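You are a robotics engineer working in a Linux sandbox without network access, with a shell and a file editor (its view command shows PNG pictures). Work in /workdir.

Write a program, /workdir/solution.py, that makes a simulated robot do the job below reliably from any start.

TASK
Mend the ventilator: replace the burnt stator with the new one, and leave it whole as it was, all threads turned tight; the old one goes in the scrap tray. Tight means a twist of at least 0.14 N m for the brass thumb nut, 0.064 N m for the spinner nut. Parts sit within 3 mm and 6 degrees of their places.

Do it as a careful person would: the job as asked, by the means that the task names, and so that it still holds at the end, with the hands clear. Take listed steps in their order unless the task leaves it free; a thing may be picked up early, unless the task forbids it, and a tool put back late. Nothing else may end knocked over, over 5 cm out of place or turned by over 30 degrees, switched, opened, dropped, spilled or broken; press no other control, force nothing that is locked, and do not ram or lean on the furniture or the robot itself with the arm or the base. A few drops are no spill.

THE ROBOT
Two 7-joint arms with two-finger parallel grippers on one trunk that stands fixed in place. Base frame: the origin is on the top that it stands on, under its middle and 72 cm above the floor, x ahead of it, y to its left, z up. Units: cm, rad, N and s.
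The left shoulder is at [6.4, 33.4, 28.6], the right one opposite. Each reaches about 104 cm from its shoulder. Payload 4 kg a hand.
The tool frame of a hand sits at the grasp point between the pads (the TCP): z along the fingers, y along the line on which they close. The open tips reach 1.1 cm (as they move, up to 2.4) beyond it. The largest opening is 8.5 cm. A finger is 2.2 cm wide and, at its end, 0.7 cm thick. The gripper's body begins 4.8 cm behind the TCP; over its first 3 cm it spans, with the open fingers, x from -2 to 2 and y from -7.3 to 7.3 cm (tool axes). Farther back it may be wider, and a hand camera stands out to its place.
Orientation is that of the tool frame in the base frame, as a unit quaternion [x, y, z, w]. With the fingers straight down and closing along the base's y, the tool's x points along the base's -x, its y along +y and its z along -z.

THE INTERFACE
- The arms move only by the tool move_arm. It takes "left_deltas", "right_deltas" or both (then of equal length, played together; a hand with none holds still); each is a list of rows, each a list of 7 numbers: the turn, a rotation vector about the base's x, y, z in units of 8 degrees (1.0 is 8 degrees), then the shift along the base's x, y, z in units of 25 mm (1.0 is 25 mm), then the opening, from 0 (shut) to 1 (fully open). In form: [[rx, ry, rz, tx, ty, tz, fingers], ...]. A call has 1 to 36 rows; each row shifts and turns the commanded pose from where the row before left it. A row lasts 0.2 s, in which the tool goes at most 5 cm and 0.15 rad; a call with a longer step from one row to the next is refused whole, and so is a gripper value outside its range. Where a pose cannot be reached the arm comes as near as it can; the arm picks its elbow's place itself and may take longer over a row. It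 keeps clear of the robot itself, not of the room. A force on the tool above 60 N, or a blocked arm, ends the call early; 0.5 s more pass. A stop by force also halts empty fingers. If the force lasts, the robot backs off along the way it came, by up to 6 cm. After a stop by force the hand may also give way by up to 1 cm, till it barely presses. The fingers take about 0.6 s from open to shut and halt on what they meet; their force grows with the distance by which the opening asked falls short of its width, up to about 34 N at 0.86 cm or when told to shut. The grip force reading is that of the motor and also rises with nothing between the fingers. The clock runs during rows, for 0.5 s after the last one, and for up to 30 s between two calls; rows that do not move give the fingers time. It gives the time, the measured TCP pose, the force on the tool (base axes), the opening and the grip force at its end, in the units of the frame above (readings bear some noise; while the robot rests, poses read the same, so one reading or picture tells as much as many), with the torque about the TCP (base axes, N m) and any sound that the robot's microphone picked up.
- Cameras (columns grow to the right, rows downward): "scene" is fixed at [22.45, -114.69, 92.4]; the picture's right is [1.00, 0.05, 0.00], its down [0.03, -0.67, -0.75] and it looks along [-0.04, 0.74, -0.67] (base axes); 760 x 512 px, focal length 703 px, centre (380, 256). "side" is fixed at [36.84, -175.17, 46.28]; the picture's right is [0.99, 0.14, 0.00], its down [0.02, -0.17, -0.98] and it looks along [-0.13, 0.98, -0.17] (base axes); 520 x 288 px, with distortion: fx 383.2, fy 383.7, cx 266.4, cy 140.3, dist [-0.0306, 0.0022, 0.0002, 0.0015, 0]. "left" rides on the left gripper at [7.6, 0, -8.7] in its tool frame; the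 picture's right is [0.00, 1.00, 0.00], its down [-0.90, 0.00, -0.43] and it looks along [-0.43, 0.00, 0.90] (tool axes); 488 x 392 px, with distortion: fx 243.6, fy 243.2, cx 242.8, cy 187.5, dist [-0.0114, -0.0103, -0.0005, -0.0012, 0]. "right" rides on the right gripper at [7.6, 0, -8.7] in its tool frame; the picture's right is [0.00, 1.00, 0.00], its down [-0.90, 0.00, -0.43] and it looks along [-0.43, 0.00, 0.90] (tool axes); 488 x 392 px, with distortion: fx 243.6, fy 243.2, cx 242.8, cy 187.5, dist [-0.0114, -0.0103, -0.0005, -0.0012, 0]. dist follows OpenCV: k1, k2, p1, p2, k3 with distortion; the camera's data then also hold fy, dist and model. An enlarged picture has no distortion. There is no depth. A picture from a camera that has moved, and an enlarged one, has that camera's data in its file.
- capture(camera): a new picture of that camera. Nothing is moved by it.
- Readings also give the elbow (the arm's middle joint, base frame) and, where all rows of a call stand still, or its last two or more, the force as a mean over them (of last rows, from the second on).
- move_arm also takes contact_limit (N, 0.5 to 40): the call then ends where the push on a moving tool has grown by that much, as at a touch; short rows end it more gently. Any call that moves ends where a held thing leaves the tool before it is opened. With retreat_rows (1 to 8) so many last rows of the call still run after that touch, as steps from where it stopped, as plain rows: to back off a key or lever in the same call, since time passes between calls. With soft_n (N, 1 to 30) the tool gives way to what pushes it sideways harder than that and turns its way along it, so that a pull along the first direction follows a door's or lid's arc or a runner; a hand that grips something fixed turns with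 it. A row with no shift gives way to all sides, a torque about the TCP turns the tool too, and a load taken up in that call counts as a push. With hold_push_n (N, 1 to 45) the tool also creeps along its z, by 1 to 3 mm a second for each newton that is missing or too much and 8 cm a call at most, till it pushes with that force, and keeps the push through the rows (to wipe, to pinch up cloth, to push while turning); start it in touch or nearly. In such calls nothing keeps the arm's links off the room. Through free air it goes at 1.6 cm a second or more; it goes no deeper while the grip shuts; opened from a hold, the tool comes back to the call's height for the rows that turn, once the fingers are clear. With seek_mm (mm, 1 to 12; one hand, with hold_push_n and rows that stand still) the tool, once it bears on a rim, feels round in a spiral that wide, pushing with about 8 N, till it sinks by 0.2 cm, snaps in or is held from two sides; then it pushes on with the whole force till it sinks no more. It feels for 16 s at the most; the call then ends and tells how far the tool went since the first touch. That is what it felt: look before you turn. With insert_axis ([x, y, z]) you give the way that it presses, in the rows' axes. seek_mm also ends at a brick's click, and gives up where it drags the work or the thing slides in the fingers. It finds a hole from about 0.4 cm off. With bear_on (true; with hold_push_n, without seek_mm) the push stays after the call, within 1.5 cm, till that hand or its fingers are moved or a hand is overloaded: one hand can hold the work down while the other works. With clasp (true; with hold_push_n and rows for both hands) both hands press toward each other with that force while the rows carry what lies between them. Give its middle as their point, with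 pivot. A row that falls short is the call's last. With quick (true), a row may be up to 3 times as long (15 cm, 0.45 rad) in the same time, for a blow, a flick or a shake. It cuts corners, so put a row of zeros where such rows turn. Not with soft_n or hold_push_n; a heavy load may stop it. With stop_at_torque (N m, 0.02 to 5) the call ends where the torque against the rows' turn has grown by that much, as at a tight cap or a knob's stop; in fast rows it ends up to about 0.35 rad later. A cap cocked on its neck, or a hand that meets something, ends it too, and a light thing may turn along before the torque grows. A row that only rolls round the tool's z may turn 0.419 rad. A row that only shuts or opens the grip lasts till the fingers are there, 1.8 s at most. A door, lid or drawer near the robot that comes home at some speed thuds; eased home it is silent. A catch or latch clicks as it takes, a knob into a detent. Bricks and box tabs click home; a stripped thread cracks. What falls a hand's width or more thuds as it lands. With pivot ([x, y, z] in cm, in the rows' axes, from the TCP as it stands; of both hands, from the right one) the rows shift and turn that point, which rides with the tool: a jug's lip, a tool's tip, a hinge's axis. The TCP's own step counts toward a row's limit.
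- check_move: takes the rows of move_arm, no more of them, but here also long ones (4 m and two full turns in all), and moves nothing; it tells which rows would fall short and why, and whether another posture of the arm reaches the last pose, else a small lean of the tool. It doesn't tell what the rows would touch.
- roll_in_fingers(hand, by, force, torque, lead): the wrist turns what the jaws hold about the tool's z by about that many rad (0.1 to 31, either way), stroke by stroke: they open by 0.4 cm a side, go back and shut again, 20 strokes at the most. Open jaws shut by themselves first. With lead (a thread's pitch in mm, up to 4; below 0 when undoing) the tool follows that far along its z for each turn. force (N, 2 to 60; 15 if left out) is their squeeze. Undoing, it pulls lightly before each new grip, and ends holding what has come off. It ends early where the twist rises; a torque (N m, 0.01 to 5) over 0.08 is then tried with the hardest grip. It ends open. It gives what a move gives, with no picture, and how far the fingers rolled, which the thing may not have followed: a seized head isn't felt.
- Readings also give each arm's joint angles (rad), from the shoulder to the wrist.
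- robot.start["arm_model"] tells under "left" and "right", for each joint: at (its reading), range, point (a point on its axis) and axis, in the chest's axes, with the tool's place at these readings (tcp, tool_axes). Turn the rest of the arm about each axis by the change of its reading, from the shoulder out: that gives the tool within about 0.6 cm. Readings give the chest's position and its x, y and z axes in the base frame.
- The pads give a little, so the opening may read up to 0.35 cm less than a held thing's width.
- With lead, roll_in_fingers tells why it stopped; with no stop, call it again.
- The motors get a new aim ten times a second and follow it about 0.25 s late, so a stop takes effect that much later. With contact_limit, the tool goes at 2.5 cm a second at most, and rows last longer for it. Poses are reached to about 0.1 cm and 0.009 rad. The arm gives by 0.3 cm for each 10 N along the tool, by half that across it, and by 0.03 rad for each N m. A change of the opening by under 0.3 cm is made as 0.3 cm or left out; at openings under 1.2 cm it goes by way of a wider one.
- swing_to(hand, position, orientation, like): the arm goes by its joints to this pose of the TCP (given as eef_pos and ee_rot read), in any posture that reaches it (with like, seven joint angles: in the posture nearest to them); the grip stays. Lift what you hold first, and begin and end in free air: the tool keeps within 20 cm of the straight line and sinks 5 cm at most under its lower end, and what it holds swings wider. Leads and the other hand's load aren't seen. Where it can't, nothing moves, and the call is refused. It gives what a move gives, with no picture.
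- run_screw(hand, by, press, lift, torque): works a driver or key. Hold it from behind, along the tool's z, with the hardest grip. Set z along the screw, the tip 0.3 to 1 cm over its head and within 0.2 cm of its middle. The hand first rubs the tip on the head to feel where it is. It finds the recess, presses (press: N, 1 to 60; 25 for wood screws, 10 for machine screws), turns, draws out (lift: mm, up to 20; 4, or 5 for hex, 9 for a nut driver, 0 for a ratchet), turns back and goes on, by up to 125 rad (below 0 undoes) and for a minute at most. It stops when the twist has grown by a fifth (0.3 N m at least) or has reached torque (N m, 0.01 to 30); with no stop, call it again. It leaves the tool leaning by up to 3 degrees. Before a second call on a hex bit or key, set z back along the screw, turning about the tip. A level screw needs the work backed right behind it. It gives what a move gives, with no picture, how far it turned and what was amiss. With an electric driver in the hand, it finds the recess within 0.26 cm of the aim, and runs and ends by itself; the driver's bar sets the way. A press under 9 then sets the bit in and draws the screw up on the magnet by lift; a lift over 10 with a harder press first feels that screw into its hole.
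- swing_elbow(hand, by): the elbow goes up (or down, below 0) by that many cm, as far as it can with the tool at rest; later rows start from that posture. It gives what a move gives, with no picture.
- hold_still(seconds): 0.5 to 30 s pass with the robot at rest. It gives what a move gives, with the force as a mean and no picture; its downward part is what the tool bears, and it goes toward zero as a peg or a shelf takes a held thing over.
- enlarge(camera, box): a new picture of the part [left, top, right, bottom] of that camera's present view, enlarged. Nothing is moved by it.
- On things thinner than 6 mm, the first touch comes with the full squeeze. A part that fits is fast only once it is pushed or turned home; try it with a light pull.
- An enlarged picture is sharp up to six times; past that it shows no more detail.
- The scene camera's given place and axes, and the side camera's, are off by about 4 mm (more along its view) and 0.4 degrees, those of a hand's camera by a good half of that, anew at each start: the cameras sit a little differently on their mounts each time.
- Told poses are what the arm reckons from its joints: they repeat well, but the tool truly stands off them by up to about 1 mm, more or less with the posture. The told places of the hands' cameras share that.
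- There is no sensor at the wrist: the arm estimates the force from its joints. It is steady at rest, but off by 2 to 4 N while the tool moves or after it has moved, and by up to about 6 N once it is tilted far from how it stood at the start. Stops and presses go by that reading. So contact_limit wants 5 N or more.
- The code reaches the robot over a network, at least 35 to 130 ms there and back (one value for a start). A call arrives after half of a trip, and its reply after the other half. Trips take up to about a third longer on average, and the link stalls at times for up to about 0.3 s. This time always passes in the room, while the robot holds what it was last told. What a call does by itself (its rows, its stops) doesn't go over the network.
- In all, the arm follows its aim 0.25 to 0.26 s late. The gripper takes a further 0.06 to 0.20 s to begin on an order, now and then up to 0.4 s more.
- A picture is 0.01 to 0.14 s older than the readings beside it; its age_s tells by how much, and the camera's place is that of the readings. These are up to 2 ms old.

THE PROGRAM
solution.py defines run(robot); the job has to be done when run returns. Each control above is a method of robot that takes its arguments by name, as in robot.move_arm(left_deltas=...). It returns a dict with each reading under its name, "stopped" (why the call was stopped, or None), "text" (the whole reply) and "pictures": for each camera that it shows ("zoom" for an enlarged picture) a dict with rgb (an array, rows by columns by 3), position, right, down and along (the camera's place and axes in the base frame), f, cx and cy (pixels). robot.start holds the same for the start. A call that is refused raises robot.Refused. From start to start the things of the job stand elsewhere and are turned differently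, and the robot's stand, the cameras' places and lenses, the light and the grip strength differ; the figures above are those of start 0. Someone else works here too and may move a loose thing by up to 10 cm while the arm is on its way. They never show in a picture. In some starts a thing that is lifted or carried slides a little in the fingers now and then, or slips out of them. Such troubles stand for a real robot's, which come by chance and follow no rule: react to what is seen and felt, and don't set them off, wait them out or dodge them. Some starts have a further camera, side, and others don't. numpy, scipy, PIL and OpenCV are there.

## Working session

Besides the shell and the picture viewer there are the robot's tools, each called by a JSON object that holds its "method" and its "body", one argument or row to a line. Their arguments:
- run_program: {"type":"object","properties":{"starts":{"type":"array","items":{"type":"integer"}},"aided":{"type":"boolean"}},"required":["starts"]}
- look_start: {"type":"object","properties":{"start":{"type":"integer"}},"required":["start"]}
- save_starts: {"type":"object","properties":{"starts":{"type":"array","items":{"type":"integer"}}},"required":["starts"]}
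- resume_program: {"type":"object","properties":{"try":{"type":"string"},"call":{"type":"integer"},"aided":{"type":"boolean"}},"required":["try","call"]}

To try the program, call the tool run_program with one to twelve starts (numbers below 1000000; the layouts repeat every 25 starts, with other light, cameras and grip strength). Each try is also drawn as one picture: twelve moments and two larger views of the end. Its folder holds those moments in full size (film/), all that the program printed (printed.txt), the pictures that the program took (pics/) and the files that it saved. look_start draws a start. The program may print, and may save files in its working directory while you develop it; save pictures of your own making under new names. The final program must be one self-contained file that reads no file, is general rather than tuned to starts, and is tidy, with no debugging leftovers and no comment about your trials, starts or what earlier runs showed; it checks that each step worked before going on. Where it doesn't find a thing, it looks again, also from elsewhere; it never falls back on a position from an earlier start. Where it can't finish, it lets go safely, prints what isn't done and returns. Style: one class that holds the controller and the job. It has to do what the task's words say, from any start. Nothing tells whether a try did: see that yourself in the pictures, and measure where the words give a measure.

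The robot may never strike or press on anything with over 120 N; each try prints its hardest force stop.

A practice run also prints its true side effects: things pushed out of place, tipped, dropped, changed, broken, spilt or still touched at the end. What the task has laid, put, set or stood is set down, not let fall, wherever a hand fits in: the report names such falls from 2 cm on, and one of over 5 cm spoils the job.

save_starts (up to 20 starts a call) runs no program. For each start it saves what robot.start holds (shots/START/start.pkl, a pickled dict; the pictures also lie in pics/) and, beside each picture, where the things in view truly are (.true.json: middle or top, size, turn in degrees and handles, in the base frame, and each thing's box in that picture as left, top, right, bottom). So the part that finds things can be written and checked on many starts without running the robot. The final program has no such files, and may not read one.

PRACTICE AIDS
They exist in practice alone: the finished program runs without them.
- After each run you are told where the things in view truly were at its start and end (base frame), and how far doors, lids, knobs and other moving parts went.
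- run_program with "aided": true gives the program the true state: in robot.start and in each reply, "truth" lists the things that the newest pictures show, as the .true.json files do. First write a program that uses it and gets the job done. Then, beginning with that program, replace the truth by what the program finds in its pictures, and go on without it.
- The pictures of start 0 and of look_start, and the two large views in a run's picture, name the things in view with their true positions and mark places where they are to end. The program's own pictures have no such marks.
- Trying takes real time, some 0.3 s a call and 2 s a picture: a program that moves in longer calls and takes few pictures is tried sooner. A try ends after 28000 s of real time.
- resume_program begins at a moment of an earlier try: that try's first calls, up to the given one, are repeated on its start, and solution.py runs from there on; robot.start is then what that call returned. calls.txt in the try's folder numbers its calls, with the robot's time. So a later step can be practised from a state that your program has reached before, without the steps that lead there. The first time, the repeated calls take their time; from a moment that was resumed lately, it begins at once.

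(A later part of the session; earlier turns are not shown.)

```bash
cd /workdir; cat src/70_job.py
```

```text
    # ------------------------------------------------------------------ threads

    def stroke(self, name):
        """The widest and easiest stroke with which the worker can turn a nut: its middle yaw, lean and rolls."""
        yaws = self.yaw(self.seats[name]) + np.arange(0, 360, 6.0)
        for half, lean in product(range(int(self.THREADS[self.kind(name)].sweep / 2), 23, -6), (0, 4, -4)):
            middles = self.grip_ease(name, self.worker, lean, self.things[name][0], yaws, True)
            if name != "spinner":
                middles[np.abs(self.wrap(yaws - yaws[0], 180)) + half > 49] = -np.inf
            rolls = np.linspace(-half, half, 1 + int(np.ceil(half / 12)))
            for yaw in yaws[np.argsort(-middles)][:np.isfinite(middles).sum()]:
                stroke = SimpleNamespace(name=name, yaw=yaw, lean=lean, rolls=rolls)
                poses = self.on_nut(stroke, rolls)
                wrist = self.postures(self.worker, *poses)[0][:, 6]
                ease = self.ease(self.worker, *poses, self.part(name).width + 0.8, self.motor())
                if np.isfinite(ease).all() and np.abs(wrist).max() < 2.85 and np.ptp(wrist) < 3.0:
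                    return stroke
        raise RuntimeError("no hand can turn the %s" % name)

    def on_nut(self, stroke, roll=0.0):
        """The tool pose on a nut at a point of a stroke; an array of rolls gives arrays."""
        place, turn = self.grip_pose(stroke.name, self.things[stroke.name][0], stroke.yaw, stroke.lean)
        return place + np.zeros(np.shape(roll) + (3,)), turn @ self.spin(-roll)

    def bar_blades(self, stroke):
        """Put the helper's shut fingers between two blades, so that the rotor cannot turn. Returns whether they are there."""
        fan, hand = self.things["base"][0], self.helper
        turning = self.postures(self.worker, *self.on_nut(stroke, stroke.rolls))[0]
        rival = self.spheres(self.worker, turning, self.opening("spinner"))
        poses = []
        for gap, skew, lean in product((0, 120, 240), (0, -15, 15, -30, 30), (50, 40, 60)):
            side = self.yaw(self.things["impeller"]) + self.BLADE_GAP + gap
            turn = self.tool(side + skew, lean)
            poses.append((fan + 7.2 * self.heading(side) + 10.3 * self.UP - self.tip(0) * turn[:, 2], turn, abs(skew) / 60))
        places, turns, skews = map(np.array, zip(*poses))
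        ease = self.ease(hand, places, turns, 0.0, self.motor(), rival) - skews
        if not np.isfinite(ease).any():
            raise RuntimeError("no hand can hold the impeller")
        pose = places[np.argmax(ease)], turns[np.argmax(ease)]
        try:
            self.travel(hand, (pose[0] + 4.0 * self.UP - 4.0 * pose[1][:, 2], pose[1]), 0.0)
        except self.Blocked:
            self.arm[hand].barred.append(pose)
            return False
        if self.glide(hand, pose, stride=0.5, contact_limit=9):
            return True
        self.free_blades()
        return False

    def free_blades(self):
        """Take the helper's fingers out from between the blades, if they are there."""
        arm = self.arm[self.helper]
        if arm.gap == 0.0:
            self.shift(self.helper, 4.0 * self.UP - 4.0 * arm.aim[1][:, 2], stride=1.0)
            self.rest(self.helper)

    def start_turning(self, name):
        """Set the worker's open fingers round a nut on its thread. Returns the stroke, or None if the nut is gone."""
        for _ in range(5):
            stroke = self.stroke(name)
            with suppress(self.Blocked):
                if self.reach_for(name, self.worker, stroke.lean, stroke.yaw):
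                    if name != "spinner" or self.bar_blades(stroke):
                        return stroke
                    self.glide(self.worker, self.backed(self.on_nut(stroke)), stride=1.5)
            if name not in self.built:
                return None
        raise RuntimeError("the fingers did not get round the %s" % name)

    def stop_turning(self, stroke):
        """Take the hands off a nut."""
        self.free_blades()
        self.glide(self.worker, self.on_nut(stroke), gap=self.part(stroke.name).width + 0.8)
        self.glide(self.worker, self.backed(self.on_nut(stroke)), stride=1.5)

    def wind(self, stroke, turns, squeeze):
        """Turn a nut stroke by stroke, following its thread; turns above zero undo it."""
        name, rolls = stroke.name, stroke.rolls * np.sign(turns)
        width, place = self.part(name).width, self.things[name][0]
        rise = self.THREADS[self.kind(name)].pitch * (rolls[-1] - rolls[0]) / 360
        self.glide(self.worker, self.on_nut(stroke, rolls[0]), gap=width + 0.7)
        steps = []
        for _ in range(int(np.ceil(abs(turns) * 360 / (np.ptp(rolls) - 3.0)))):
            steps += [(*self.on_nut(stroke, roll), width - squeeze) for roll in rolls]
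            steps.append((*steps[-1][:2], width + 0.7))
            place[2] = np.clip(place[2] + rise, self.seats[name][0][2], self.entry(name)[2])
            steps += [(*self.on_nut(stroke, roll), width + 0.7) for roll in rolls[-2::-1]]
        if not self.play(self.worker, steps):
            raise RuntimeError("the hand was stopped while turning the %s" % name)

    def comes_off(self, stroke):
        """Try a nut with a light pull and leave it where it was."""
        hand, width = self.worker, self.part(stroke.name).width
        self.glide(hand, self.on_nut(stroke), gap=width + 0.7)
        self.grip(hand, width - 1.0)
        free = self.shift(hand, 0.6 * self.UP, stride=0.1, contact_limit=6)
        self.glide(hand, self.on_nut(stroke), stride=0.2)
        self.grip(hand, width + 0.7)
        return free

    def undo(self, name):
        """Unscrew a nut and stand it on the bench."""
        stroke = self.start_turning(name)
        for turns in (self.THREADS[self.kind(name)].turns + 0.3, 0.7, 1.5, 3.0):
            self.wind(stroke, turns, 0.6)
            if self.comes_off(stroke):
                self.stop_turning(stroke)
                return self.park(name)
        raise RuntimeError("the %s does not come off" % name)

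    def tighten(self, stroke):
        """Run a nut down and turn it until the twist has risen. Returns whether it is tight."""
        hand, name, thread = self.worker, stroke.name, self.THREADS[self.kind(stroke.name)]
        self.wind(stroke, 0.5 - thread.turns if name == "spinner" else -thread.turns, 0.4)
        for _ in range(8):
            self.glide(hand, self.on_nut(stroke, stroke.rolls[-1] - 3.0), gap=self.part(name).width + 0.7)
            self.now = self.robot.roll_in_fingers(hand=hand, by=float(np.radians(min(86.0, np.ptp(stroke.rolls) - 6.0))),
                                                  force=15.0, torque=thread.twist)
            self.arm[hand].aim, self.arm[hand].gap = self.pose(hand), self.now[hand + "_finger_gap"]
            if "torque asked for" in (self.now["stopped"] or ""):
                self.things[name][0][2] = self.seats[name][0][2]
                return not self.comes_off(stroke)
        return False

    def centre_impeller(self, stroke):
        """Tightening leaves the shaft at one end of its play in the hub: turn it to the middle, and both to where they stood."""
        hand, width, roll = self.worker, self.part("spinner").width, stroke.rolls[0]

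        def blades():
            sector = self.hand_yaw(hand) + np.array([-60.0, 60.0])
            return self.blade_yaw([self.snap(hand)], self.seats["impeller"][0], self.blades_at_first, sector)

        def turn(by):
            end = np.clip(roll + by, stroke.rolls[0], min(stroke.rolls[0] + 56.0, stroke.rolls[-1]))
            self.glide(hand, self.on_nut(stroke, end))
            return end

        self.glide(hand, self.on_nut(stroke, roll), gap=width + 0.7)
        self.grip(hand, width - 0.6)
        centred = blades() - roll - self.KEY_PLAY
        for _ in range(5):
            missing = self.wrap(blades() - roll - centred, 120)
            if missing < 1.5:
                break
            roll = turn(missing)
        roll = turn(-10.0)
        self.free_blades()
        self.glide(hand, self.on_nut(stroke, max(roll + self.blades_at_first - blades(), stroke.rolls[0] - 12.0)))
        self.grip(hand, width + 0.7)

    def screw_on(self, name):
        """Put a nut on its thread and tighten it."""
        for _ in range(3):
            self.install(name)
            stroke = self.start_turning(name)
            if stroke is None:
                continue
            tight = self.tighten(stroke)
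            if tight and name == "spinner":
                self.centre_impeller(stroke)
            self.stop_turning(stroke)
            if tight:
                return
            self.things[name][0][2] = self.entry(name)[2]
            self.undo(name)
        raise RuntimeError("the %s does not get tight" % name)

    # ------------------------------------------------------------------ the job

    def attempts(self, name, step):
        """Repeat a step with a part until it reports success; a part that slips is looked for again."""
        for _ in range(10):
            try:
                if step():
                    return
            except self.Slipped:
                self.recover(name)
            except self.Blocked:
                for hand in self.HANDS:
                    if self.arm[hand].held:
                        self.put_aside(hand)
        raise RuntimeError("handling the %s failed again and again" % name)

    def park(self, name):
        """Take a part off the motor and stand it on the bench."""
        def step():
            if name in self.built:
                grip, landing = self.plan_parking(name)
                if self.take(name, *grip):
                    self.put_aside(grip[0], landing)
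            return name not in self.built
        self.things.pop("room for the " + name, None)
        self.attempts(name, step)

    def scrap(self, name):
        """Stand a part in the tray."""
        def step():
            if self.in_tray(name):
                return True
            self.search("tray")
            place, turn = self.things["tray"]
            goal = (place + self.UP * self.TRAY_FLOOR, turn)
            plan = self.plan_carry(name, goal, self.ways(name, name in self.built), False)
            grip, landing = plan or self.plan_parking(name)
            if self.take(name, *grip):
                if plan:
                    self.lay_in_tray(grip[0], *landing)
                else:
                    self.put_aside(grip[0], landing)
            return False
        self.attempts(name, step)

    def lay_in_tray(self, hand, place, yaw):
        """Lower the held part into the tray; if that has been moved, stand the part on the bench."""
        name = self.arm[hand].held.name
        self.travel(hand, self.carrying(hand, place + 4.5 * self.UP, yaw))
        view = self.snap(hand)
        there = self.tray_as_booked(view) or self.sight(view, "tray") and np.linalg.norm(self.things["tray"][0] - place) < 1.0
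        if there and self.set_down(hand, place, yaw):
            self.find(hand, name)
        else:
            self.put_aside(hand)

    def in_tray(self, name):
        return np.abs(self.compose(self.invert(self.things["tray"]), self.things[name])[0]).max() < 2.8

    def install(self, name):
        """Fetch a part from the bench and seat it on the motor."""
        def step():
            if name in self.built:
                return True
            plan = self.plan_carry(name, self.seats[name], self.ways(name), True)
            if plan is None:
                grip, landing = self.plan_parking(name, self.onward(name))
                if self.take(name, *grip):
                    self.put_aside(grip[0], landing)
                return False
            (hand, lean, yaw), (place, end_yaw) = plan
            self.rest(self.other(hand))
            self.travel(hand, self.backed(self.grip_pose(name, place, end_yaw, lean)), self.opening(name))
            self.inspect_seat(hand, name)
            if self.take(name, hand, lean, yaw):
                twist = self.arm[hand].held.twist
                seat_yaw = end_yaw - twist + self.wrap(self.yaw(self.seats[name]) - end_yaw + twist, self.part(name).period)
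                if self.insert(hand, seat_yaw + twist):
                    self.find(hand, name)
                else:
                    self.put_aside(hand)
            return False
        self.attempts(name, step)

    def mend(self):
        """The whole job, step by step."""
        self.survey()
        for name in ("impeller", "shell"):
            self.things["room for the " + name] = self.plan_parking(name)[1][0], np.eye(3)
        self.undo("spinner")
        self.park("impeller")
        self.park("collar")
        for name in self.STUDS:
            self.undo(name)
        self.park("shell")
        self.scrap("burnt stator")
        self.install("new stator")
        self.install("shell")
        for name in reversed(self.STUDS):
            self.screw_on(name)
        self.install("collar")
        self.install("impeller")
        self.screw_on("spinner")
        for hand in self.HANDS:
            self.rest(hand)

    def give_up(self, reason):
        """Set down what is held, take the hands away and say what is left to do."""
        for hand, arm in self.arm.items():
            try:
                if arm.held:
                    self.put_aside(hand)
                if arm.aim[0][2] < 24.0:
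                    self.grip(hand, min(self.FULL_GAP, self.now[hand + "_finger_gap"] + 1.0))
                    self.shift(hand, 8.0 * self.UP, stride=1.0, contact_limit=15)
                self.rest(hand)
            except (RuntimeError, self.Blocked, self.Slipped, self.robot.Refused):
                print("The %s hand could not be taken clear." % hand)
        print("The ventilator is not mended: %s." % reason)


def run(robot):
    mender = Mender(robot)
    try:
        mender.mend()
    except (RuntimeError, Mender.Blocked, Mender.Slipped, robot.Refused) as trouble:
        mender.give_up(trouble)
```

```bash
cd /workdir/dev; ls; for f in sub.py mk.sh tap.py aid.py slip.py drops.py fake.py allfake.sh; do echo "=== $f"; cat $f; done
```

```text
aid.py
aid2.py
allfake.sh
b1.py
b2.py
base.py
ch.py
d.py
drops.py
ds.py
e1.py
e2.py
e3.py
e4.py
exp.py
fake.py
kin.py
lg.sh
mk.sh
mont.py
off.py
ortho.py
plot.py
slip.py
sph.py
src_bak1
src_bak2
src_bak3
sub.py
t1.py
t10.py
t11.py
t12.py
t13.py
t14.py
t15.py
t16.py
t17.py
t18.py
t2.py
t3.py
t4.py
t5.py
t6.py
t7.py
t8.py
t9.py
tap.py
tv.py
=== sub.py
def sub(f,a,b,n=1):
    f=f if '/' in f else __import__('glob').glob('/workdir/src/%s*.py'%f)[0]
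    s=open(f).read(); assert s.count(a)>=1,(f,a)
    assert n==0 or s.count(a)==n,('count',s.count(a),a)
    open(f,'w').write(s.replace(a,b))
=== mk.sh
cd /workdir; (cat src/*.py dev/tap.py dev/aid.py; for f in "$@"; do cat dev/$f.py; done; echo; echo "def run(robot): practise(JOB,robot)") > solution.py; python3 -m pyflakes solution.py 2>/dev/null; python3 -c "import ast;ast.parse(open('/workdir/solution.py').read())"
=== tap.py


# ---------------------------------------------------------------- practice only
import pickle, traceback
NAMES={'spinner':'spinner nut','impeller':'fan impeller','collar':'dust collar','nut':'brass thumb nut','shell':'front motor shell','tray':'scrap tray','rotor':'cage rotor','rear':'rear motor shell'}
class Tap:
    def __init__(s,robot):
        s.r=robot; s.start=robot.start; s.Refused=robot.Refused; s.n=0; s.f=open('log.txt','w'); s.truth=s.start.get('truth',[]); s.known={}; s.note(s.truth); s.t=0
    def note(s,truth):
        for n in {t['name'] for t in truth}: s.known[n]=[t for t in truth if t['name']==n]
    def say(s,*a):
        print('[%d %.0fs]'%(s.n,s.t),*a); print('#',*a,file=s.f,flush=True)
    def __getattr__(s,fn):
        def call(**k):
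            s.n+=1
            try: r=getattr(s.r,fn)(**k)
            except s.Refused as e:
                s.say('REFUSED',fn,str(e)[:200]); raise
            if 'truth' in r: s.truth=r['truth']; s.note(s.truth)
            s.t=r.get('time',s.t)
            h=k.get('hand') or ('left' if 'left_deltas' in k else 'right' if 'right_deltas' in k else None)
            opts={a:(len(b) if 'deltas' in a else b) for a,b in k.items() if a not in('like','orientation')}
            extra=[l[:220] for l in r['text'].split('\n') if l and not l.startswith(('left_','right_','chest','time','every row')) and 'joints allow' not in l]
            line='%d %.1f %s %s'%(s.n,s.t,fn,opts)
            if h and h+'_eef_pos' in r:
                R=Rotation.from_quat(r[h+'_ee_rot']).as_matrix()
                line+=' p%s yaw%.0f F%s T%s gap%.2f q%s'%(r[h+'_eef_pos'],Mender.yaw((0,R))+180,r[h+'_force'],r[h+'_wrist_torque'],r[h+'_finger_gap'],np.round(r[h+'_joint angles'],2).tolist())
            print(line,extra or '',file=s.f,flush=True)
            if fn in('move_arm','swing_to','hold_still') and any(('as was asked' not in e and 'mean' not in e and 'elbow' not in e) for e in extra): s.say('   !',fn,extra)
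            return r
        return call
def brief(t): return '%s %s y%.0f t%s'%(t['name'][:9],t.get('centre',t.get('top')),t['yaw'],t.get('tilt'))
class Watched(Mender):
    records=[]
    def keep(s,fn,name,view,**more):
        if view is None: return
        pic=dict(view.picture); pic['rgb']=cv2.imencode('.jpg',pic['rgb'],[cv2.IMWRITE_JPEG_QUALITY,96,cv2.IMWRITE_JPEG_SAMPLING_FACTOR,cv2.IMWRITE_JPEG_SAMPLING_FACTOR_444])[1]
        h=view.hand; held=s.arm[h].held
        s.records.append(dict(fn=fn,name=name,hand=h,picture=pic,mount=s.arm[h].mount.copy(),tint=s.arm[h].tint.copy(),tool=s.pose(h),gap=s.now[h+'_finger_gap'],call=s.robot.n,truth=s.robot.truth,
            things={n:(p.copy(),t.copy()) for n,(p,t) in s.things.items()},seats={n:(p.copy(),t.copy()) for n,(p,t) in s.seats.items()},built=set(s.built),held=held and dict(vars(held)),**more))
    def snap(s,h):
        v=super().snap(h); s.keep('snap',None,v); return v
    def true_pose(s,name,near=None,fresh=False):
        key=NAMES.get(s.kind(name),name); ts=[t for t in s.robot.truth if t['name']==key] if fresh else s.robot.known.get(key,[])
        out=[]
        for t in ts:
            yaw=t['yaw']-90; k=s.kind(name)
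            if k=='tray':
                c=np.array(t.get('centre',t.get('top')),float); c[2]=0; out.append((c,s.spin(s.wrap(yaw,90)),t)); continue
            c=np.array(t['centre'],float); c[2]=t['foot_top_z'][0]
            if k=='impeller': c=c-s.spin(yaw)@[0.42,0.5,0]
            out.append((c,s.spin(yaw),t))
        if near is not None: out.sort(key=lambda o:np.linalg.norm(o[0]-near))
        return out[0] if out else None
def traced(cls,*names):
    for n in names:
        def wrapper(s,*a,_f=getattr(cls,n),_n=n,**k):
            def fmt(x): return np.round(x,2).tolist() if isinstance(x,(np.ndarray,float)) else tuple(map(fmt,x)) if isinstance(x,tuple) else (x.name,round(x.yaw),x.lean,round(np.ptp(x.rolls))) if isinstance(x,SimpleNamespace) else x
            s.robot.say(_n,*map(fmt,a)); r=_f(s,*a,**k)
            if r is False: s.robot.say('   ',_n,'-> False')
            return r
        setattr(cls,n,wrapper)
traced(Watched,'take','set_down','insert','wind','tighten','comes_off','search','recover','bar_blades','unwind','swing')
def practise(cls,robot,job='mend'):
    tap=Tap(robot); m=cls(tap)
    try: getattr(m,job)(); tap.say('DONE')
    except Exception as e:
        tap.say('FAILED',repr(e)); print(traceback.format_exc()[-1800:])
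    finally:
        pickle.dump(m.records,open('records.pkl','wb')); pickle.dump(dict(bare=m.bare,columns=m.columns,things=m.things,bounds=m.bounds,front=m.front,seats=m.seats,built=m.built),open('chart.pkl','wb'))
=== aid.py
class Checked(Watched):
    "the real program; the truth is only compared and logged"
    ctx=None; last=None
    def zoom(s,h,middle,radius):
        v=super().zoom(h,middle,radius); s.keep(s.ctx[0],s.ctx[1],v,guess=s.ctx[2]); return v
    def fit(s,*a):
        r=super().fit(*a); s.last=round(float(r[1]),2); return r
    def versus(s,name,pose):
        t=s.true_pose(name,pose[0],True)
        if not t: return 'no truth'
        per={'stator':90,'shell':180,'impeller':360,'tray':90}.get(s.kind(name))
        return 'err %s %s tilt %s'%((pose[0]-t[0]).round(2).tolist(),round(s.wrap(s.yaw(pose)-s.yaw(t),per),1) if per else '',t[2].get('tilt'))
    def inspect(s,h,name,pose=None):
        guess=pose or s.things[name]; s.ctx=('inspect',name,guess); r=super().inspect(h,name,pose); p=s.things[name] if r else guess
        s.robot.say('   inspect' if pose is None else '   try',name,r,s.last,p[0].round(2).tolist(),s.versus(name,p),'built' if name in s.built else '','rec',len(s.records)-1); return r
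    def inspect_held(s,h):
        held=s.arm[h].held; p0=s.compose(s.pose(h),held.pose); s.ctx=('held',held.name,p0); r=super().inspect_held(h); p=s.compose(s.pose(h),held.pose)
        s.robot.say('   held',held.name,r,s.last,'moved',(p[0]-p0[0]).round(2).tolist(),'tilt %.1f'%np.degrees(np.arccos(min(1,p[1][2,2]))),s.versus(held.name,p),'rec',len(s.records)-1); return r
    def inspect_seat(s,h,name):
        s.ctx=('seat',name,s.seats[name]); super().inspect_seat(h,name); t=s.true_pose('rear',None,True); off=s.STUDS.get(name,np.zeros(3))
        s.robot.say('   seat',name,s.last,t and ('err',(s.seats[name][0]-t[0]-t[1]@off)[:2].round(2).tolist()),round(s.yaw(s.seats[name]),1),[brief(t) for t in s.robot.truth if 'rear' in t['name'] or 'rotor' in t['name']])
    def survey(s):
        super().survey()
        s.robot.say('survey',s.worker,'front',s.front,'bounds',s.bounds,{h:(a.mount.round(2).tolist(),a.tint.round(2).tolist()) for h,a in s.arm.items()},'columns',len(s.columns))
        for n in ('burnt stator','impeller','new stator','tray'):
            t=s.true_pose(n,s.things[n][0]); s.robot.say('   ',n,s.things[n][0].round(2).tolist(),round(s.yaw(s.things[n]),1),t and (t[0].round(2).tolist(),round(s.yaw(t),1)))
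    def recover(s,name):
        s.robot.capture(camera='scene'); s.robot.say('SLIP',name,[brief(t) for t in s.robot.truth]); return super().recover(name)
    def mend(s):
        super().mend(); s.robot.capture(camera='scene'); s.robot.say([brief(t) for t in s.robot.truth])
JOB=Checked
=== slip.py

class Slippery(Checked):
    "lets parts go at a random moment of a carry, to practise the recovery"
    due=None; chance=1.0; most=2; span=(1.0,6.0)
    def __init__(s,r):
        super().__init__(r); s.rng=np.random.default_rng(int(r.start['pictures']['scene']['rgb'].sum())); s.count={}; s.phase=0
    def take(s,name,*a):
        s.due='arm' if s.count.get((name,s.phase),0)<s.most and s.rng.random()<s.chance else None
        return super().take(name,*a)
    def install(s,name): s.phase=1; return super().install(name)
    def play(s,h,steps,**o):
        held=s.arm[h].held
        if not held or s.due is None or o: return super().play(h,steps,**o)
        if s.due=='arm': s.due=s.robot.t+s.rng.uniform(*s.span)
        k=max(0,int((s.due-s.robot.t)/0.2))
        if k>=len(steps) or k>32: return super().play(h,steps,**o)
        s.due=None; key=(held.name,s.phase); s.count[key]=s.count.get(key,0)+1; gap=steps[0][2]; w=s.part(held.name).width
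        steps=steps[:k]+[(p,t,w+1.0) for p,t,g in (steps[k:]+[steps[-1]]*2)[:3]]
        at=s.compose(steps[k][:2],held.pose)[0]
        s.robot.say('FORCED',held.name,'at',at.round(1).tolist(),'speed %.0f'%(np.linalg.norm(steps[k+1][0]-steps[k][0])*5))
        s.now=s.robot.move_arm(**s.rows(h,steps)); s.arm[h].aim=steps[-1][:2]
        super().play(h,[(*s.arm[h].aim,gap)]); s.robot.say('   caught again'); return False
=== drops.py

class Gone(Exception): pass
class Drops(Slippery):
    gone=()
    def recover(s,name):
        was=s.things[name][0].copy()
        for h,a in s.arm.items():
            if a.aim[0][2]<26: s.grip(h,s.opening(name)); s.shift(h,5*s.UP,stride=1.5); hand=h
        s.robot.hold_still(seconds=1.5); s.robot.capture(camera='scene')
        others=[s.things[n][0] for n in s.things if n!=name and s.kind(n)==s.kind(name)=='nut']
        def truth():
            ts=s.robot.known.get(NAMES.get(s.kind(name),name),[])
            return max(ts,key=lambda t:min([np.linalg.norm(np.array(t['centre'])-o) for o in others]+[99]))
        s.things[name][0][2]=0; hand=s.worker if s.lookouts(s.worker,was,22.0,3) else s.helper
        for v in s.tour(hand,s.lookouts(hand,was,22.0,3)):
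            s.records[-1].update(fn='wide',name=name); c=np.array(truth()['centre']); s.ctx=('fallen',name,(c,np.eye(3))); s.zoom(hand,c,s.looks(name).field+0.5)
        t=truth(); c=np.array(t['centre'],float); s.robot.say('FELL',name,'from',was.round(1).tolist(),{k:t[k] for k in('centre','yaw','tilt','foot_top_z')},'rec',len(s.records)-1)
        turn=s.spin(t['yaw']-90); c[2]=t['foot_top_z'][0]
        if name=='impeller': c-=turn@[0.42,0.5,0]
        s.things[name]=(c,turn)
        if np.linalg.norm(c-s.entry(name))<0.7 and t['tilt']<8: s.built.add(name)
        elif t['tilt']>8 or abs(c[2]-s.support(c))>0.3: s.gone+=(name,); raise Gone(name)
    def attempts(s,name,step):
        if name not in s.gone:
            with suppress(Gone): super().attempts(name,step)
    def screw_on(s,name): s.install(name)
    def install(s,name):
        if name not in s.gone: super().install(name)
        if name in s.gone and name in('new stator','shell','collar','impeller'):
            rest=['new stator','shell','second nut','first nut','collar','impeller','spinner']
            for n in rest[rest.index(name)+1:]:
                def step():
                    if s.count.get((n,1),0)>=2: return True
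                    grip,_=s.plan_parking(n)
                    if s.take(n,*grip):
                        s.travel(grip[0],s.carrying(grip[0],s.seats['spinner'][0]+s.UP*1.4,s.hand_yaw(grip[0]))); s.due=None; s.put_aside(grip[0])
                s.attempts(n,step)
            raise Gone('end')
JOB=Drops
=== fake.py
"kinematic stand-in for checking plans and logic offline"
import sys,time,traceback
sys.path.insert(0,'/workdir/dev')
from off import *
from scipy.spatial.transform import Rotation
class Fake(Bot):
    def bind(s,m):
        s.m=m; s.t=0; s.calls=0; s.st={h:dict(q=m.joints(h),pose=m.pose(h),gap=8.5) for h in m.HANDS}; s.tight=set(); s.low=9; s.swings=0; s.short=0; s.elbows=0
    def reply(s,stopped=None,text=''):
        s.calls+=1; r=dict(stopped=stopped,text=text,time=s.t)
        for h,a in s.st.items():
            r[h+'_eef_pos']=a['pose'][0].copy(); r[h+'_ee_rot']=Rotation.from_matrix(a['pose'][1]).as_quat(); r[h+'_joint angles']=a['q']; r[h+'_finger_gap']=a['gap']; r[h+'_force']=[0,0,0]; r[h+'_wrist_torque']=[0,0,0]
        return r
    def between(s,h):
        m=s.m; a=m.arm[h]
        if a.held: return a.held.name
        p=s.st[h]['pose'][0]
        for n,(pl,t) in m.things.items():
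            if m.kind(n) in m.PARTS and 'room' not in n and np.linalg.norm((p-pl)[:2])<(2.5 if 'stator' in n else 1.7) and 0.3<p[2]-pl[2]-m.part(n).floor<3 and (n not in m.built or m.kind(n)=='nut' or not any(m.things[o][0][2]>pl[2] for o in m.built)): return n
    def move_arm(s,left_deltas=None,right_deltas=None,contact_limit=None,**k):
        m=s.m; h='left' if left_deltas else 'right'; a=s.st[h]; rows=left_deltas or right_deltas; assert len(rows)<=36
        s.t+=0.6
        for r in rows:
            r=np.array(r); tw=np.radians(r[:3]*8); sh=r[3:6]*2.5
            p,R=a['pose']; roll=np.linalg.norm(np.cross(tw,R[:,2]))<1e-3
            assert np.linalg.norm(sh)<=5 and np.linalg.norm(tw)<=(0.419 if roll else 0.15),(r,)
            new=(p+sh,Rotation.from_rotvec(tw).as_matrix()@R); s.t+=0.2
            q,ok=m.solve(h,new[0][None],new[1][None],a['q'][None])
            if not ok[0]: print('   OUT OF REACH',h,new[0].round(1)); return s.reply(None,'out of reach')
            n=s.between(h); held=m.arm[h].held
            if contact_limit and held:
                pl=m.compose(new,held.pose)[0]; floor=0.0
                if np.linalg.norm((pl-m.seats[n][0])[:2])<0.5: floor=m.entry(n)[2]
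                elif np.linalg.norm((pl-m.things['tray'][0])[:2])<3: floor=0.4
                if pl[2]<floor and sh[2]<0:
                    a['pose']=(new[0]+[0,0,floor-pl[2]],new[1]); a['q']=q[0]; return s.reply('force changed')
            if contact_limit and not held and n in s.tight and sh[2]>0 and a['gap']<m.part(n).width+0.1: return s.reply('force changed')
            a['pose'],a['q']=new,q[0]; g=r[6]*8.5
            if n and g<m.part(n).width and a['gap']>=m.part(n).width-0.1: g=m.part(n).width-0.05
            a['gap']=g
        return s.reply()
    def check_move(s,left_deltas=None,right_deltas=None):
        h='left' if left_deltas else 'right'; a=s.st[h]; rows=left_deltas or right_deltas; assert len(rows)<=36
        q=a['q']; pose=a['pose']; s.calls+=1
        for r in rows:
            r=np.array(r); end=(pose[0]+r[3:6]*2.5,Rotation.from_rotvec(np.radians(r[:3]*8)).as_matrix()@pose[1])
            for p,R in s.m.between(pose,end):
                (q,),(ok,)=s.m.solve(h,p[None],R[None],q[None])
                if not ok: s.short+=1; return dict(text='would fall short')
            pose=end
        return dict(text='every row is in reach')
    def hold_still(s,seconds): s.t+=seconds; return s.reply()
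    def roll_in_fingers(s,hand,**k): s.tight.add(s.between(hand)); s.t+=12; return s.reply('the twist rose to the torque asked for')
    def swing_elbow(s,hand,by):
        a=s.st[hand]; q=a['q'].copy(); s.elbows+=1
        def el(q): return s.m.chain(hand,q[None])[2][0,3,2]
        for f in range(80):
            pl,tu,po,ax=s.m.chain(hand,q[None]); J=np.concatenate([np.cross(ax,pl[:,None]-po),30*ax],2)[0]
            nv=np.linalg.svd(J.T)[2][-1]; best=q
            for sg in (1,-1):
                qq,ok=s.m.solve(hand,a['pose'][0][None],a['pose'][1][None],(q+sg*0.05*nv)[None])
                if ok[0] and el(qq[0])>el(best)+0.01: best=qq[0]
            if best is q: break
            q=best
        a['q']=q; s.t+=3; return s.reply()
    def swing_to(s,hand,position,orientation,like):
        s.st[hand].update(q=np.array(like),pose=(np.array(position),Rotation.from_quat(orientation).as_matrix())); s.t+=5; s.swings+=1; return s.reply()
class Dry(Mender):
    verbose=False
    def snap(s,h): return types.SimpleNamespace(picture=None,hand=h)
    def view(s,*a): return types.SimpleNamespace(picture=None,hand=a[1])
    def tints(s,v): return np.zeros((3,2,2))
    def bench_mask(s,v): return np.zeros((2,2))
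    def calibrate(s,h,v): print('  calib views',h,len(v),end=';'); return 99
    def fan(s): return np.array(s.T['burnt stator']['centre'])*[1,1,0]
    def blobs(s,v,n,height=0): return [(1,s.fan().tolist())]
    def fit(s,views,shape,pose,*a): return pose,0.9
    def blade_yaw(s,v,p,near): return near
    def sight(s,v,n):
        if n=='tray': s.things[n]=(s.fan()+[1.5,29,0],np.eye(3))
        elif n not in s.things: t=s.T[n]; s.things[n]=(np.array(t['centre'])*[1,1,0],s.spin(t['yaw']))
        return True
    def chart(s,v):
        c=s.things['base'][0]; X,Y=s.cells[...,0],s.cells[...,1]; s.columns=np.zeros((0,4)); s.bounds=np.array([max(-85,c[1]-65)-25,min(85,c[1]+65)+25]); s.front=c[0]+14
        s.bare=(X<c[0]+14)&((X>-9)|(np.abs(Y-c[1])>24))&(np.abs(Y-c[1])<65)&(s.distances(s.cells.reshape(-1,3)).reshape(X.shape)>1)
        s.columns=np.array([(x,y,1.8,h) for x,h in((-11,6),(-14,14),(-18,25)) for y in np.arange(c[1]-22,c[1]+22,2.5)])
    def inspect(s,h,n,pose=None): return True
    def inspect_held(s,h): return True
    def inspect_seat(s,h,n): return True
    def travel(s,h,goal,gap=None):
        try: return super().travel(h,goal,gap)
        except s.Blocked:
            s.takes.append('BLK8')
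            if s.verbose:
                w=s.now[h+'_finger_gap'] if s.arm[h].held or gap is None else gap
                q,ok=s.postures(h,goal[0][None],goal[1][None])
                print('\n  NOWAY',h,s.arm[h].aim[0].round(1),round(s.hand_yaw(h)),'->',goal[0].round(1),round(s.yaw(goal)+180),s.joints(h).round(2),q.round(2),ok)
                if ok[0]: print(s.clearance(h,s.waypoints(h,goal),w).round(1))
                (c,r),(l,t)=s.body(h,q,w); rb=np.vstack([s.MAST,s.spheres(s.other(h))]); co=s.obstacles()
                print('\n    goal: cols',s.above(c,r,co),'robot',s.apart(c,r,rb),'links',s.apart(l,t,rb),'mast',s.apart(l,t,s.MAST),'other q',s.joints(s.other(h)).round(2))
                if s.arm[h].held: print('     load',s.above(*s.load(h,q),co),s.apart(*s.load(h,q),rb))
            raise
    def stroke(s,n):
        k=super().stroke(n)
        if k.lean or np.ptp(k.rolls)<90: s.takes.append('8stroke(%d,%d,%d)'%(k.yaw,k.lean,np.ptp(k.rolls)))
        return k
    def take(s,n,h,lean,yaw):
        if s.verbose: print('\n  take',n,h,lean,round(yaw),s.things[n][0].round(1),end='')
        s.takes.append('%s:%s%s'%(n[:3]+n[-2:],h[0],lean or '')); return super().take(n,h,lean,yaw)
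if __name__=='__main__':
    Dry.verbose='-v' in sys.argv
    for k in [int(a) for a in sys.argv[1:] if a!='-v']:
        t0=time.time(); b=Fake(k); m=Dry(b); b.bind(m); m.T=truth(k); m.takes=[]
        print(k,m.T['burnt stator']['centre'][:2],m.T.get('new stator',{}).get('centre'),end='')
        try: m.mend(); res='ok'
        except Exception as e:
            res='FAIL '+repr(e)
            if not isinstance(e,(RuntimeError,m.Blocked)) or Dry.verbose: traceback.print_exc()
        print(' ->',res,'t',round(b.t),'calls',b.calls,'swings',b.swings,'short',b.short,'elbows',b.elbows,'cpu',round(time.time()-t0),'takes',len(m.takes),' '.join(t for t in m.takes if 'or:' in t or '8' in t),flush=True)
=== allfake.sh
cd /workdir; (OMP_NUM_THREADS=1 python3 dev/fake.py $(seq 0 12) > /tmp/a.txt 2>&1 & OMP_NUM_THREADS=1 python3 dev/fake.py $(seq 13 24) > /tmp/b.txt 2>&1; wait); cat /tmp/a.txt /tmp/b.txt | sed 's/  calib views//g' | cut -c1-230
```

```bash
cd /workdir/dev; for f in ds.py tv.py t10.py t11.py t12.py t16.py t18.py ch.py lg.sh; do echo "=== $f"; cat $f; done; ls ../runs
```

```text
=== ds.py
"the recorded pictures"
import pickle,cv2,numpy as np,glob
from off import *
_c={}
def recs(run):
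    run=run if isinstance(run,str) else '021_start%d'%run
    if run not in _c:
        R=pickle.load(open(f'/workdir/runs/{run}/records.pkl','rb'))
        for i,r in enumerate(R): r['picture']['rgb']=cv2.imdecode(r['picture']['rgb'],1); r['i']=i; r['run']=run
        _c[run]=R
    return _c[run]
def lab(im,t,w=None):
    im=np.ascontiguousarray(im).copy()
    if w: im=cv2.resize(im,(w,int(im.shape[0]*w/im.shape[1])),interpolation=cv2.INTER_AREA)
    cv2.putText(im,t,(3,12),0,0.42,(255,0,255),1); return im
def sheet(run,idx,cols=5,w=380):
    R=recs(run); show([lab(R[i]['picture']['rgb'],'%d %s %s'%(i,R[i]['fn'],R[i]['name']),w) for i in idx],cols)
=== tv.py
from ds import *
import time
from scipy.spatial.transform import Rotation
M=Mender(Bot(0))
NAMES={'spinner':'spinner nut','impeller':'fan impeller','collar':'dust collar','nut':'brass thumb nut','shell':'front motor shell','tray':'scrap tray','rotor':'cage rotor','rear':'rear motor shell'}
def tp(r,name,near=None):
    k=M.kind(name); out=[]
    for t in r['truth']:
        if t['name']!=NAMES.get(k,name): continue
        yaw=t['yaw']-90; c=np.array(t.get('centre',t.get('top')),float); c[2]=t['foot_top_z'][0] if 'foot_top_z' in t else 0
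        if k=='impeller': c=c-M.spin(yaw)@[0.42,0.5,0]
        out.append((c,M.spin(yaw)))
    if near is not None: out.sort(key=lambda o:np.linalg.norm(o[0]-near))
    return out[0] if out else None
def vw(r): return M.view(r['picture'],r['hand'],r['mount'])
def over(v,shape,pose,t='',w=None,im=None):
    im=np.ascontiguousarray(v.rgb).copy() if im is None else im
    P=M.contours(shape,pose,v.eye)[0]@pose[1].T+pose[0]
    for x,y in M.project(v,P): cv2.circle(im,(int(x*16),int(y*16)),14,(0,255,0),-1,cv2.LINE_AA,4)
    return lab(im,t,w)
=== t10.py
from tv import *
ims=[]
def prep(r):
    M.arm[r['hand']].tint=r['tint']; M.built=r['built']; M.things=r['things']; M.seats=r['seats']; return vw(r)
for run,i in(('023_start32',41),('023_start32',65),('023_start32',47)):
    r=recs(run)[i]; v=prep(r); p=tp(r,r['name'],r['guess'][0]); t=np.dstack(M.tints(v)); 
    pts=np.array([p[0]+M.heading(a)*0.7+[0,0,1.8] for a in range(0,360,20)]); px=M.project(v,pts).round().astype(int)
    print(i,r['tint'].round(2),np.percentile(t[px[:,1],px[:,0]]-np.r_[r['tint'],0],(10,50,90),axis=0).round(2).T.tolist(),M.share(v,r['name'],p),v.rgb[px[0,1],px[0,0]])
    ims.append(over(v,'nut',p,str(i),380))
for run,i in(('023_start32',42),('023_start27',53),('023_start31',47),('023_start31',55),('023_start33',80)):
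    r=recs(run)[i]; ims.append(lab(r['picture']['rgb'],run+' '+str(i),380))
show(ims,4)
=== t11.py
from tv import *
from scipy.optimize import minimize
S=[]
for run in ('022_start26','022_start28','022_start34','022_start42'):
    for r in recs(run):
        if r['name']=='spinner' and r['fn'] in('inspect','held'):
            p=tp(r,'spinner'); t=[t for t in r['truth'] if t['name']=='spinner nut'][0]
            if t['tilt']==0: S.append((r,vw(r),p))
print(len(S))
def setm(x):
    M.SHAPES['spinner']=[(0,0,x[0],x[4],x[1])]; M.DOME=(x[2],x[3])
def cost(x):
    setm(x); tot=[]
    for r,v,p in S:
        c=M.contours('spinner',p,v.eye); g=np.arange(-.14,.15,.02); sh=np.array([(a,b,0) for a in g for b in g])
        tot.append(M.agreement(v,c,p[0]+sh,p[1],2.0).max())
    return -np.mean(tot)
x=np.array([1.57,1.3,0.6,1.72,0.0]); print(cost(x))
res=minimize(cost,x,method='Nelder-Mead',options=dict(initial_simplex=x+0.06*np.eye(6,5,-1),maxfev=250)); print(res.x.round(3),res.fun)
setm(res.x)
for r,v,p in S:
    if r['fn']=='held':
        fr=M.spin(M.yaw(r['tool'])+180); f,a=M.fit([v],'spinner',r['guess'],(0.9,.15,.9,0,12),fr); f0,a0=M.fit([v],'spinner',r['guess'],(0.9,.15,0,0),fr)
        print(r['run'],r['i'],round(a,2),round(a0,2),(f[0]-p[0]).round(2),round(np.degrees(np.arccos(min(1,f[1][2,2]))),1),(f0[0]-p[0]).round(2))
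show([over(v,'spinner',M.fit([v],'spinner',p,(.3,.3,0))[0],str(r['i']),380) for r,v,p in S[:12]],4)
=== t12.py
from tv import *
for run in ('022_start26','022_start28','022_start34','022_start42'):
    sh=[];fb=[]
    for r in recs(run):
        M.arm[r['hand']].tint=r['tint']; v=vw(r)
        if r['fn']=='inspect' and M.kind(r['name'])=='nut':
            p=tp(r,r['name'],r['guess'][0])
            if p and np.linalg.norm(p[0]-r['guess'][0])<1: sh.append(round(float(M.share(v,r['name'],p)),2))
        if r['fn']=='snap' and r['i']>8:
            B=M.blobs(v,'first nut'); T=[np.array(t['centre']) for t in r['truth'] if 'brass' in t['name']]
            fb+=[(r['i'],round(float(a),2),np.round(p[:2]).tolist()) for a,p in B if all(np.linalg.norm((p-t)[:2])>1.5 for t in T)]
    print(run,sh,len(fb),sorted(fb,key=lambda f:-f[1])[:8])
=== t16.py
"free fits on the recorded falls"
from tv import *
def cases(run):
    R=recs(run); out=[]; cur=[]
    for r in R:
        if r['fn'] in('wide','fallen'): cur.append(r)
        elif cur and r['fn']!='snap': out.append(cur); cur=[]
    return out+([cur] if cur else [])
def true_of(c):
    name=c[0]['name']; z=[r for r in c if r['fn']=='fallen']; g=z[-1]['guess'][0]
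    ts=[t for r in z for t in r['truth'] if t['name']==NAMES.get(M.kind(name),name) and np.linalg.norm(np.array(t['centre'])-g)<0.5]
    return ts[-1] if ts else None
if __name__=='__main__':
    rng=np.random.default_rng(0); ims=[]
    for run in sys.argv[1:]:
        for c in cases('024_start'+run):
            t=true_of(c); name=c[0]['name']; k=M.kind(name)
            if not t or (t['tilt']==0 and k in('shell','stator') and rng.random()<0.6): continue
            z=[r for r in c if r['fn']=='fallen'][-3:]; vs=[vw(r) for r in z]; t0=time.time()
            mid=np.array(t['centre'])+rng.uniform(-1,1,3)*[0.25,0.25,0.8]
            p,a=M.fit_freely(vs,k,mid); cen=p[0]+p[1][:,2]*M.PARTS[k].height/2
            print(run,z[-1]['i'],name,'true',t['centre'],t['tilt'],'fit',(cen-t['centre']).round(2),round(np.degrees(np.arccos(min(1,p[1][2,2])))),'a %.2f'%a,'%.0fs'%(time.time()-t0),flush=True)
            if t['tilt']: ims+=[over(v,k,p,'%s %d'%(run,z[-1]['i']),250) for v in (vs*3)[:3]]
    show(ims,6,'/workdir/pics/m%s.png'%sys.argv[1])
=== t18.py
from t16 import *
for run in sys.argv[1:]:
    for c in cases('024_start'+run):
        t=true_of(c); name=c[0]['name']; k=M.kind(name)
        if not t or t['centre'][2]<0: continue
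        w=[r for r in c if r['fn']=='wide'][-3:]; M.arm[w[0]['hand']].tint=w[0]['tint']; t0=time.time()
        b=M.blobs([vw(r) for r in w],name,np.arange(0.8,17,1.2))
        d=[np.array(p)-t['centre'] for _,p in b]; i=int(np.argmin([np.linalg.norm(e[:2]) for e in d])) if b else None
        print(run,c[-1]['i'],name,t['centre'],t['tilt'],'n',len(b),b and ('rank',i,round(float(b[i][0]),2),d[i].round(1).tolist(),[(round(float(r),2),np.round(p).tolist()) for r,p in b[:i][:2]]),'%.0fs'%(time.time()-t0),flush=True)
=== ch.py
import sys,pickle
from tv import *
ims=[]
for run in sys.argv[1:]:
    C=pickle.load(open(f'/workdir/runs/{run}/chart.pkl','rb')); S=4
    im=np.where(C['bare'][...,None],np.array([230,200,90],np.uint8),np.array([40,40,40],np.uint8)); im=cv2.resize(im,None,fx=S/2*1,fy=S/2*1,interpolation=cv2.INTER_NEAREST)
    px=lambda p:(int((p[1]+85)*S),int((p[0]+30)*S))
    for x,y,r,h in C['columns']: cv2.circle(im,px((x,y)),int(r*S),(int(min(255,h*8)),60,200),1)
    for n,(p,t) in C['things'].items(): cv2.circle(im,px(p),4,(255,0,0),-1)
    for p in((6.4,33.4),(6.4,-33.4),(0,0)): cv2.circle(im,px(p),20,(0,255,0),1)
    ims.append(lab(im,run))
show(ims,2)
=== lg.sh
# lg.sh run from to
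awk -v a=$2 -v b=$3 '($1!="#" && $1>=a && $1<=b){p=1} ($1!="#" && $1>b){exit} p' /workdir/runs/$1/log.txt | grep -v "check_move {[^}]*} *$\|#    ! " | sed -E "s/\"(left|right) joints allow[^\"]*\",? ?//; s/_deltas//; s/'//g; s/, /,/g; s/\[\]$//; s/the force on the tool changed by as much as was asked.*/CONTACT/" | cut -c1-${4:-300}
002_start1
004_start8
005_start8
006_start8
007_start8
008_start8
009_start8
010_start8
011_start8
012_start8
013_start8
014_start8
015_start0
015_start17
015_start2
015_start3
015_start4
015_start9
016_start8
017_start8
018_start8
019_start8
020_start3
021_start0
021_start1
021_start3
021_start9
022_start26
022_start28
022_start34
022_start42
023_start25
023_start27
023_start28
023_start29
023_start31
023_start32
023_start33
023_start44
024_start35
024_start36
024_start37
024_start49
```

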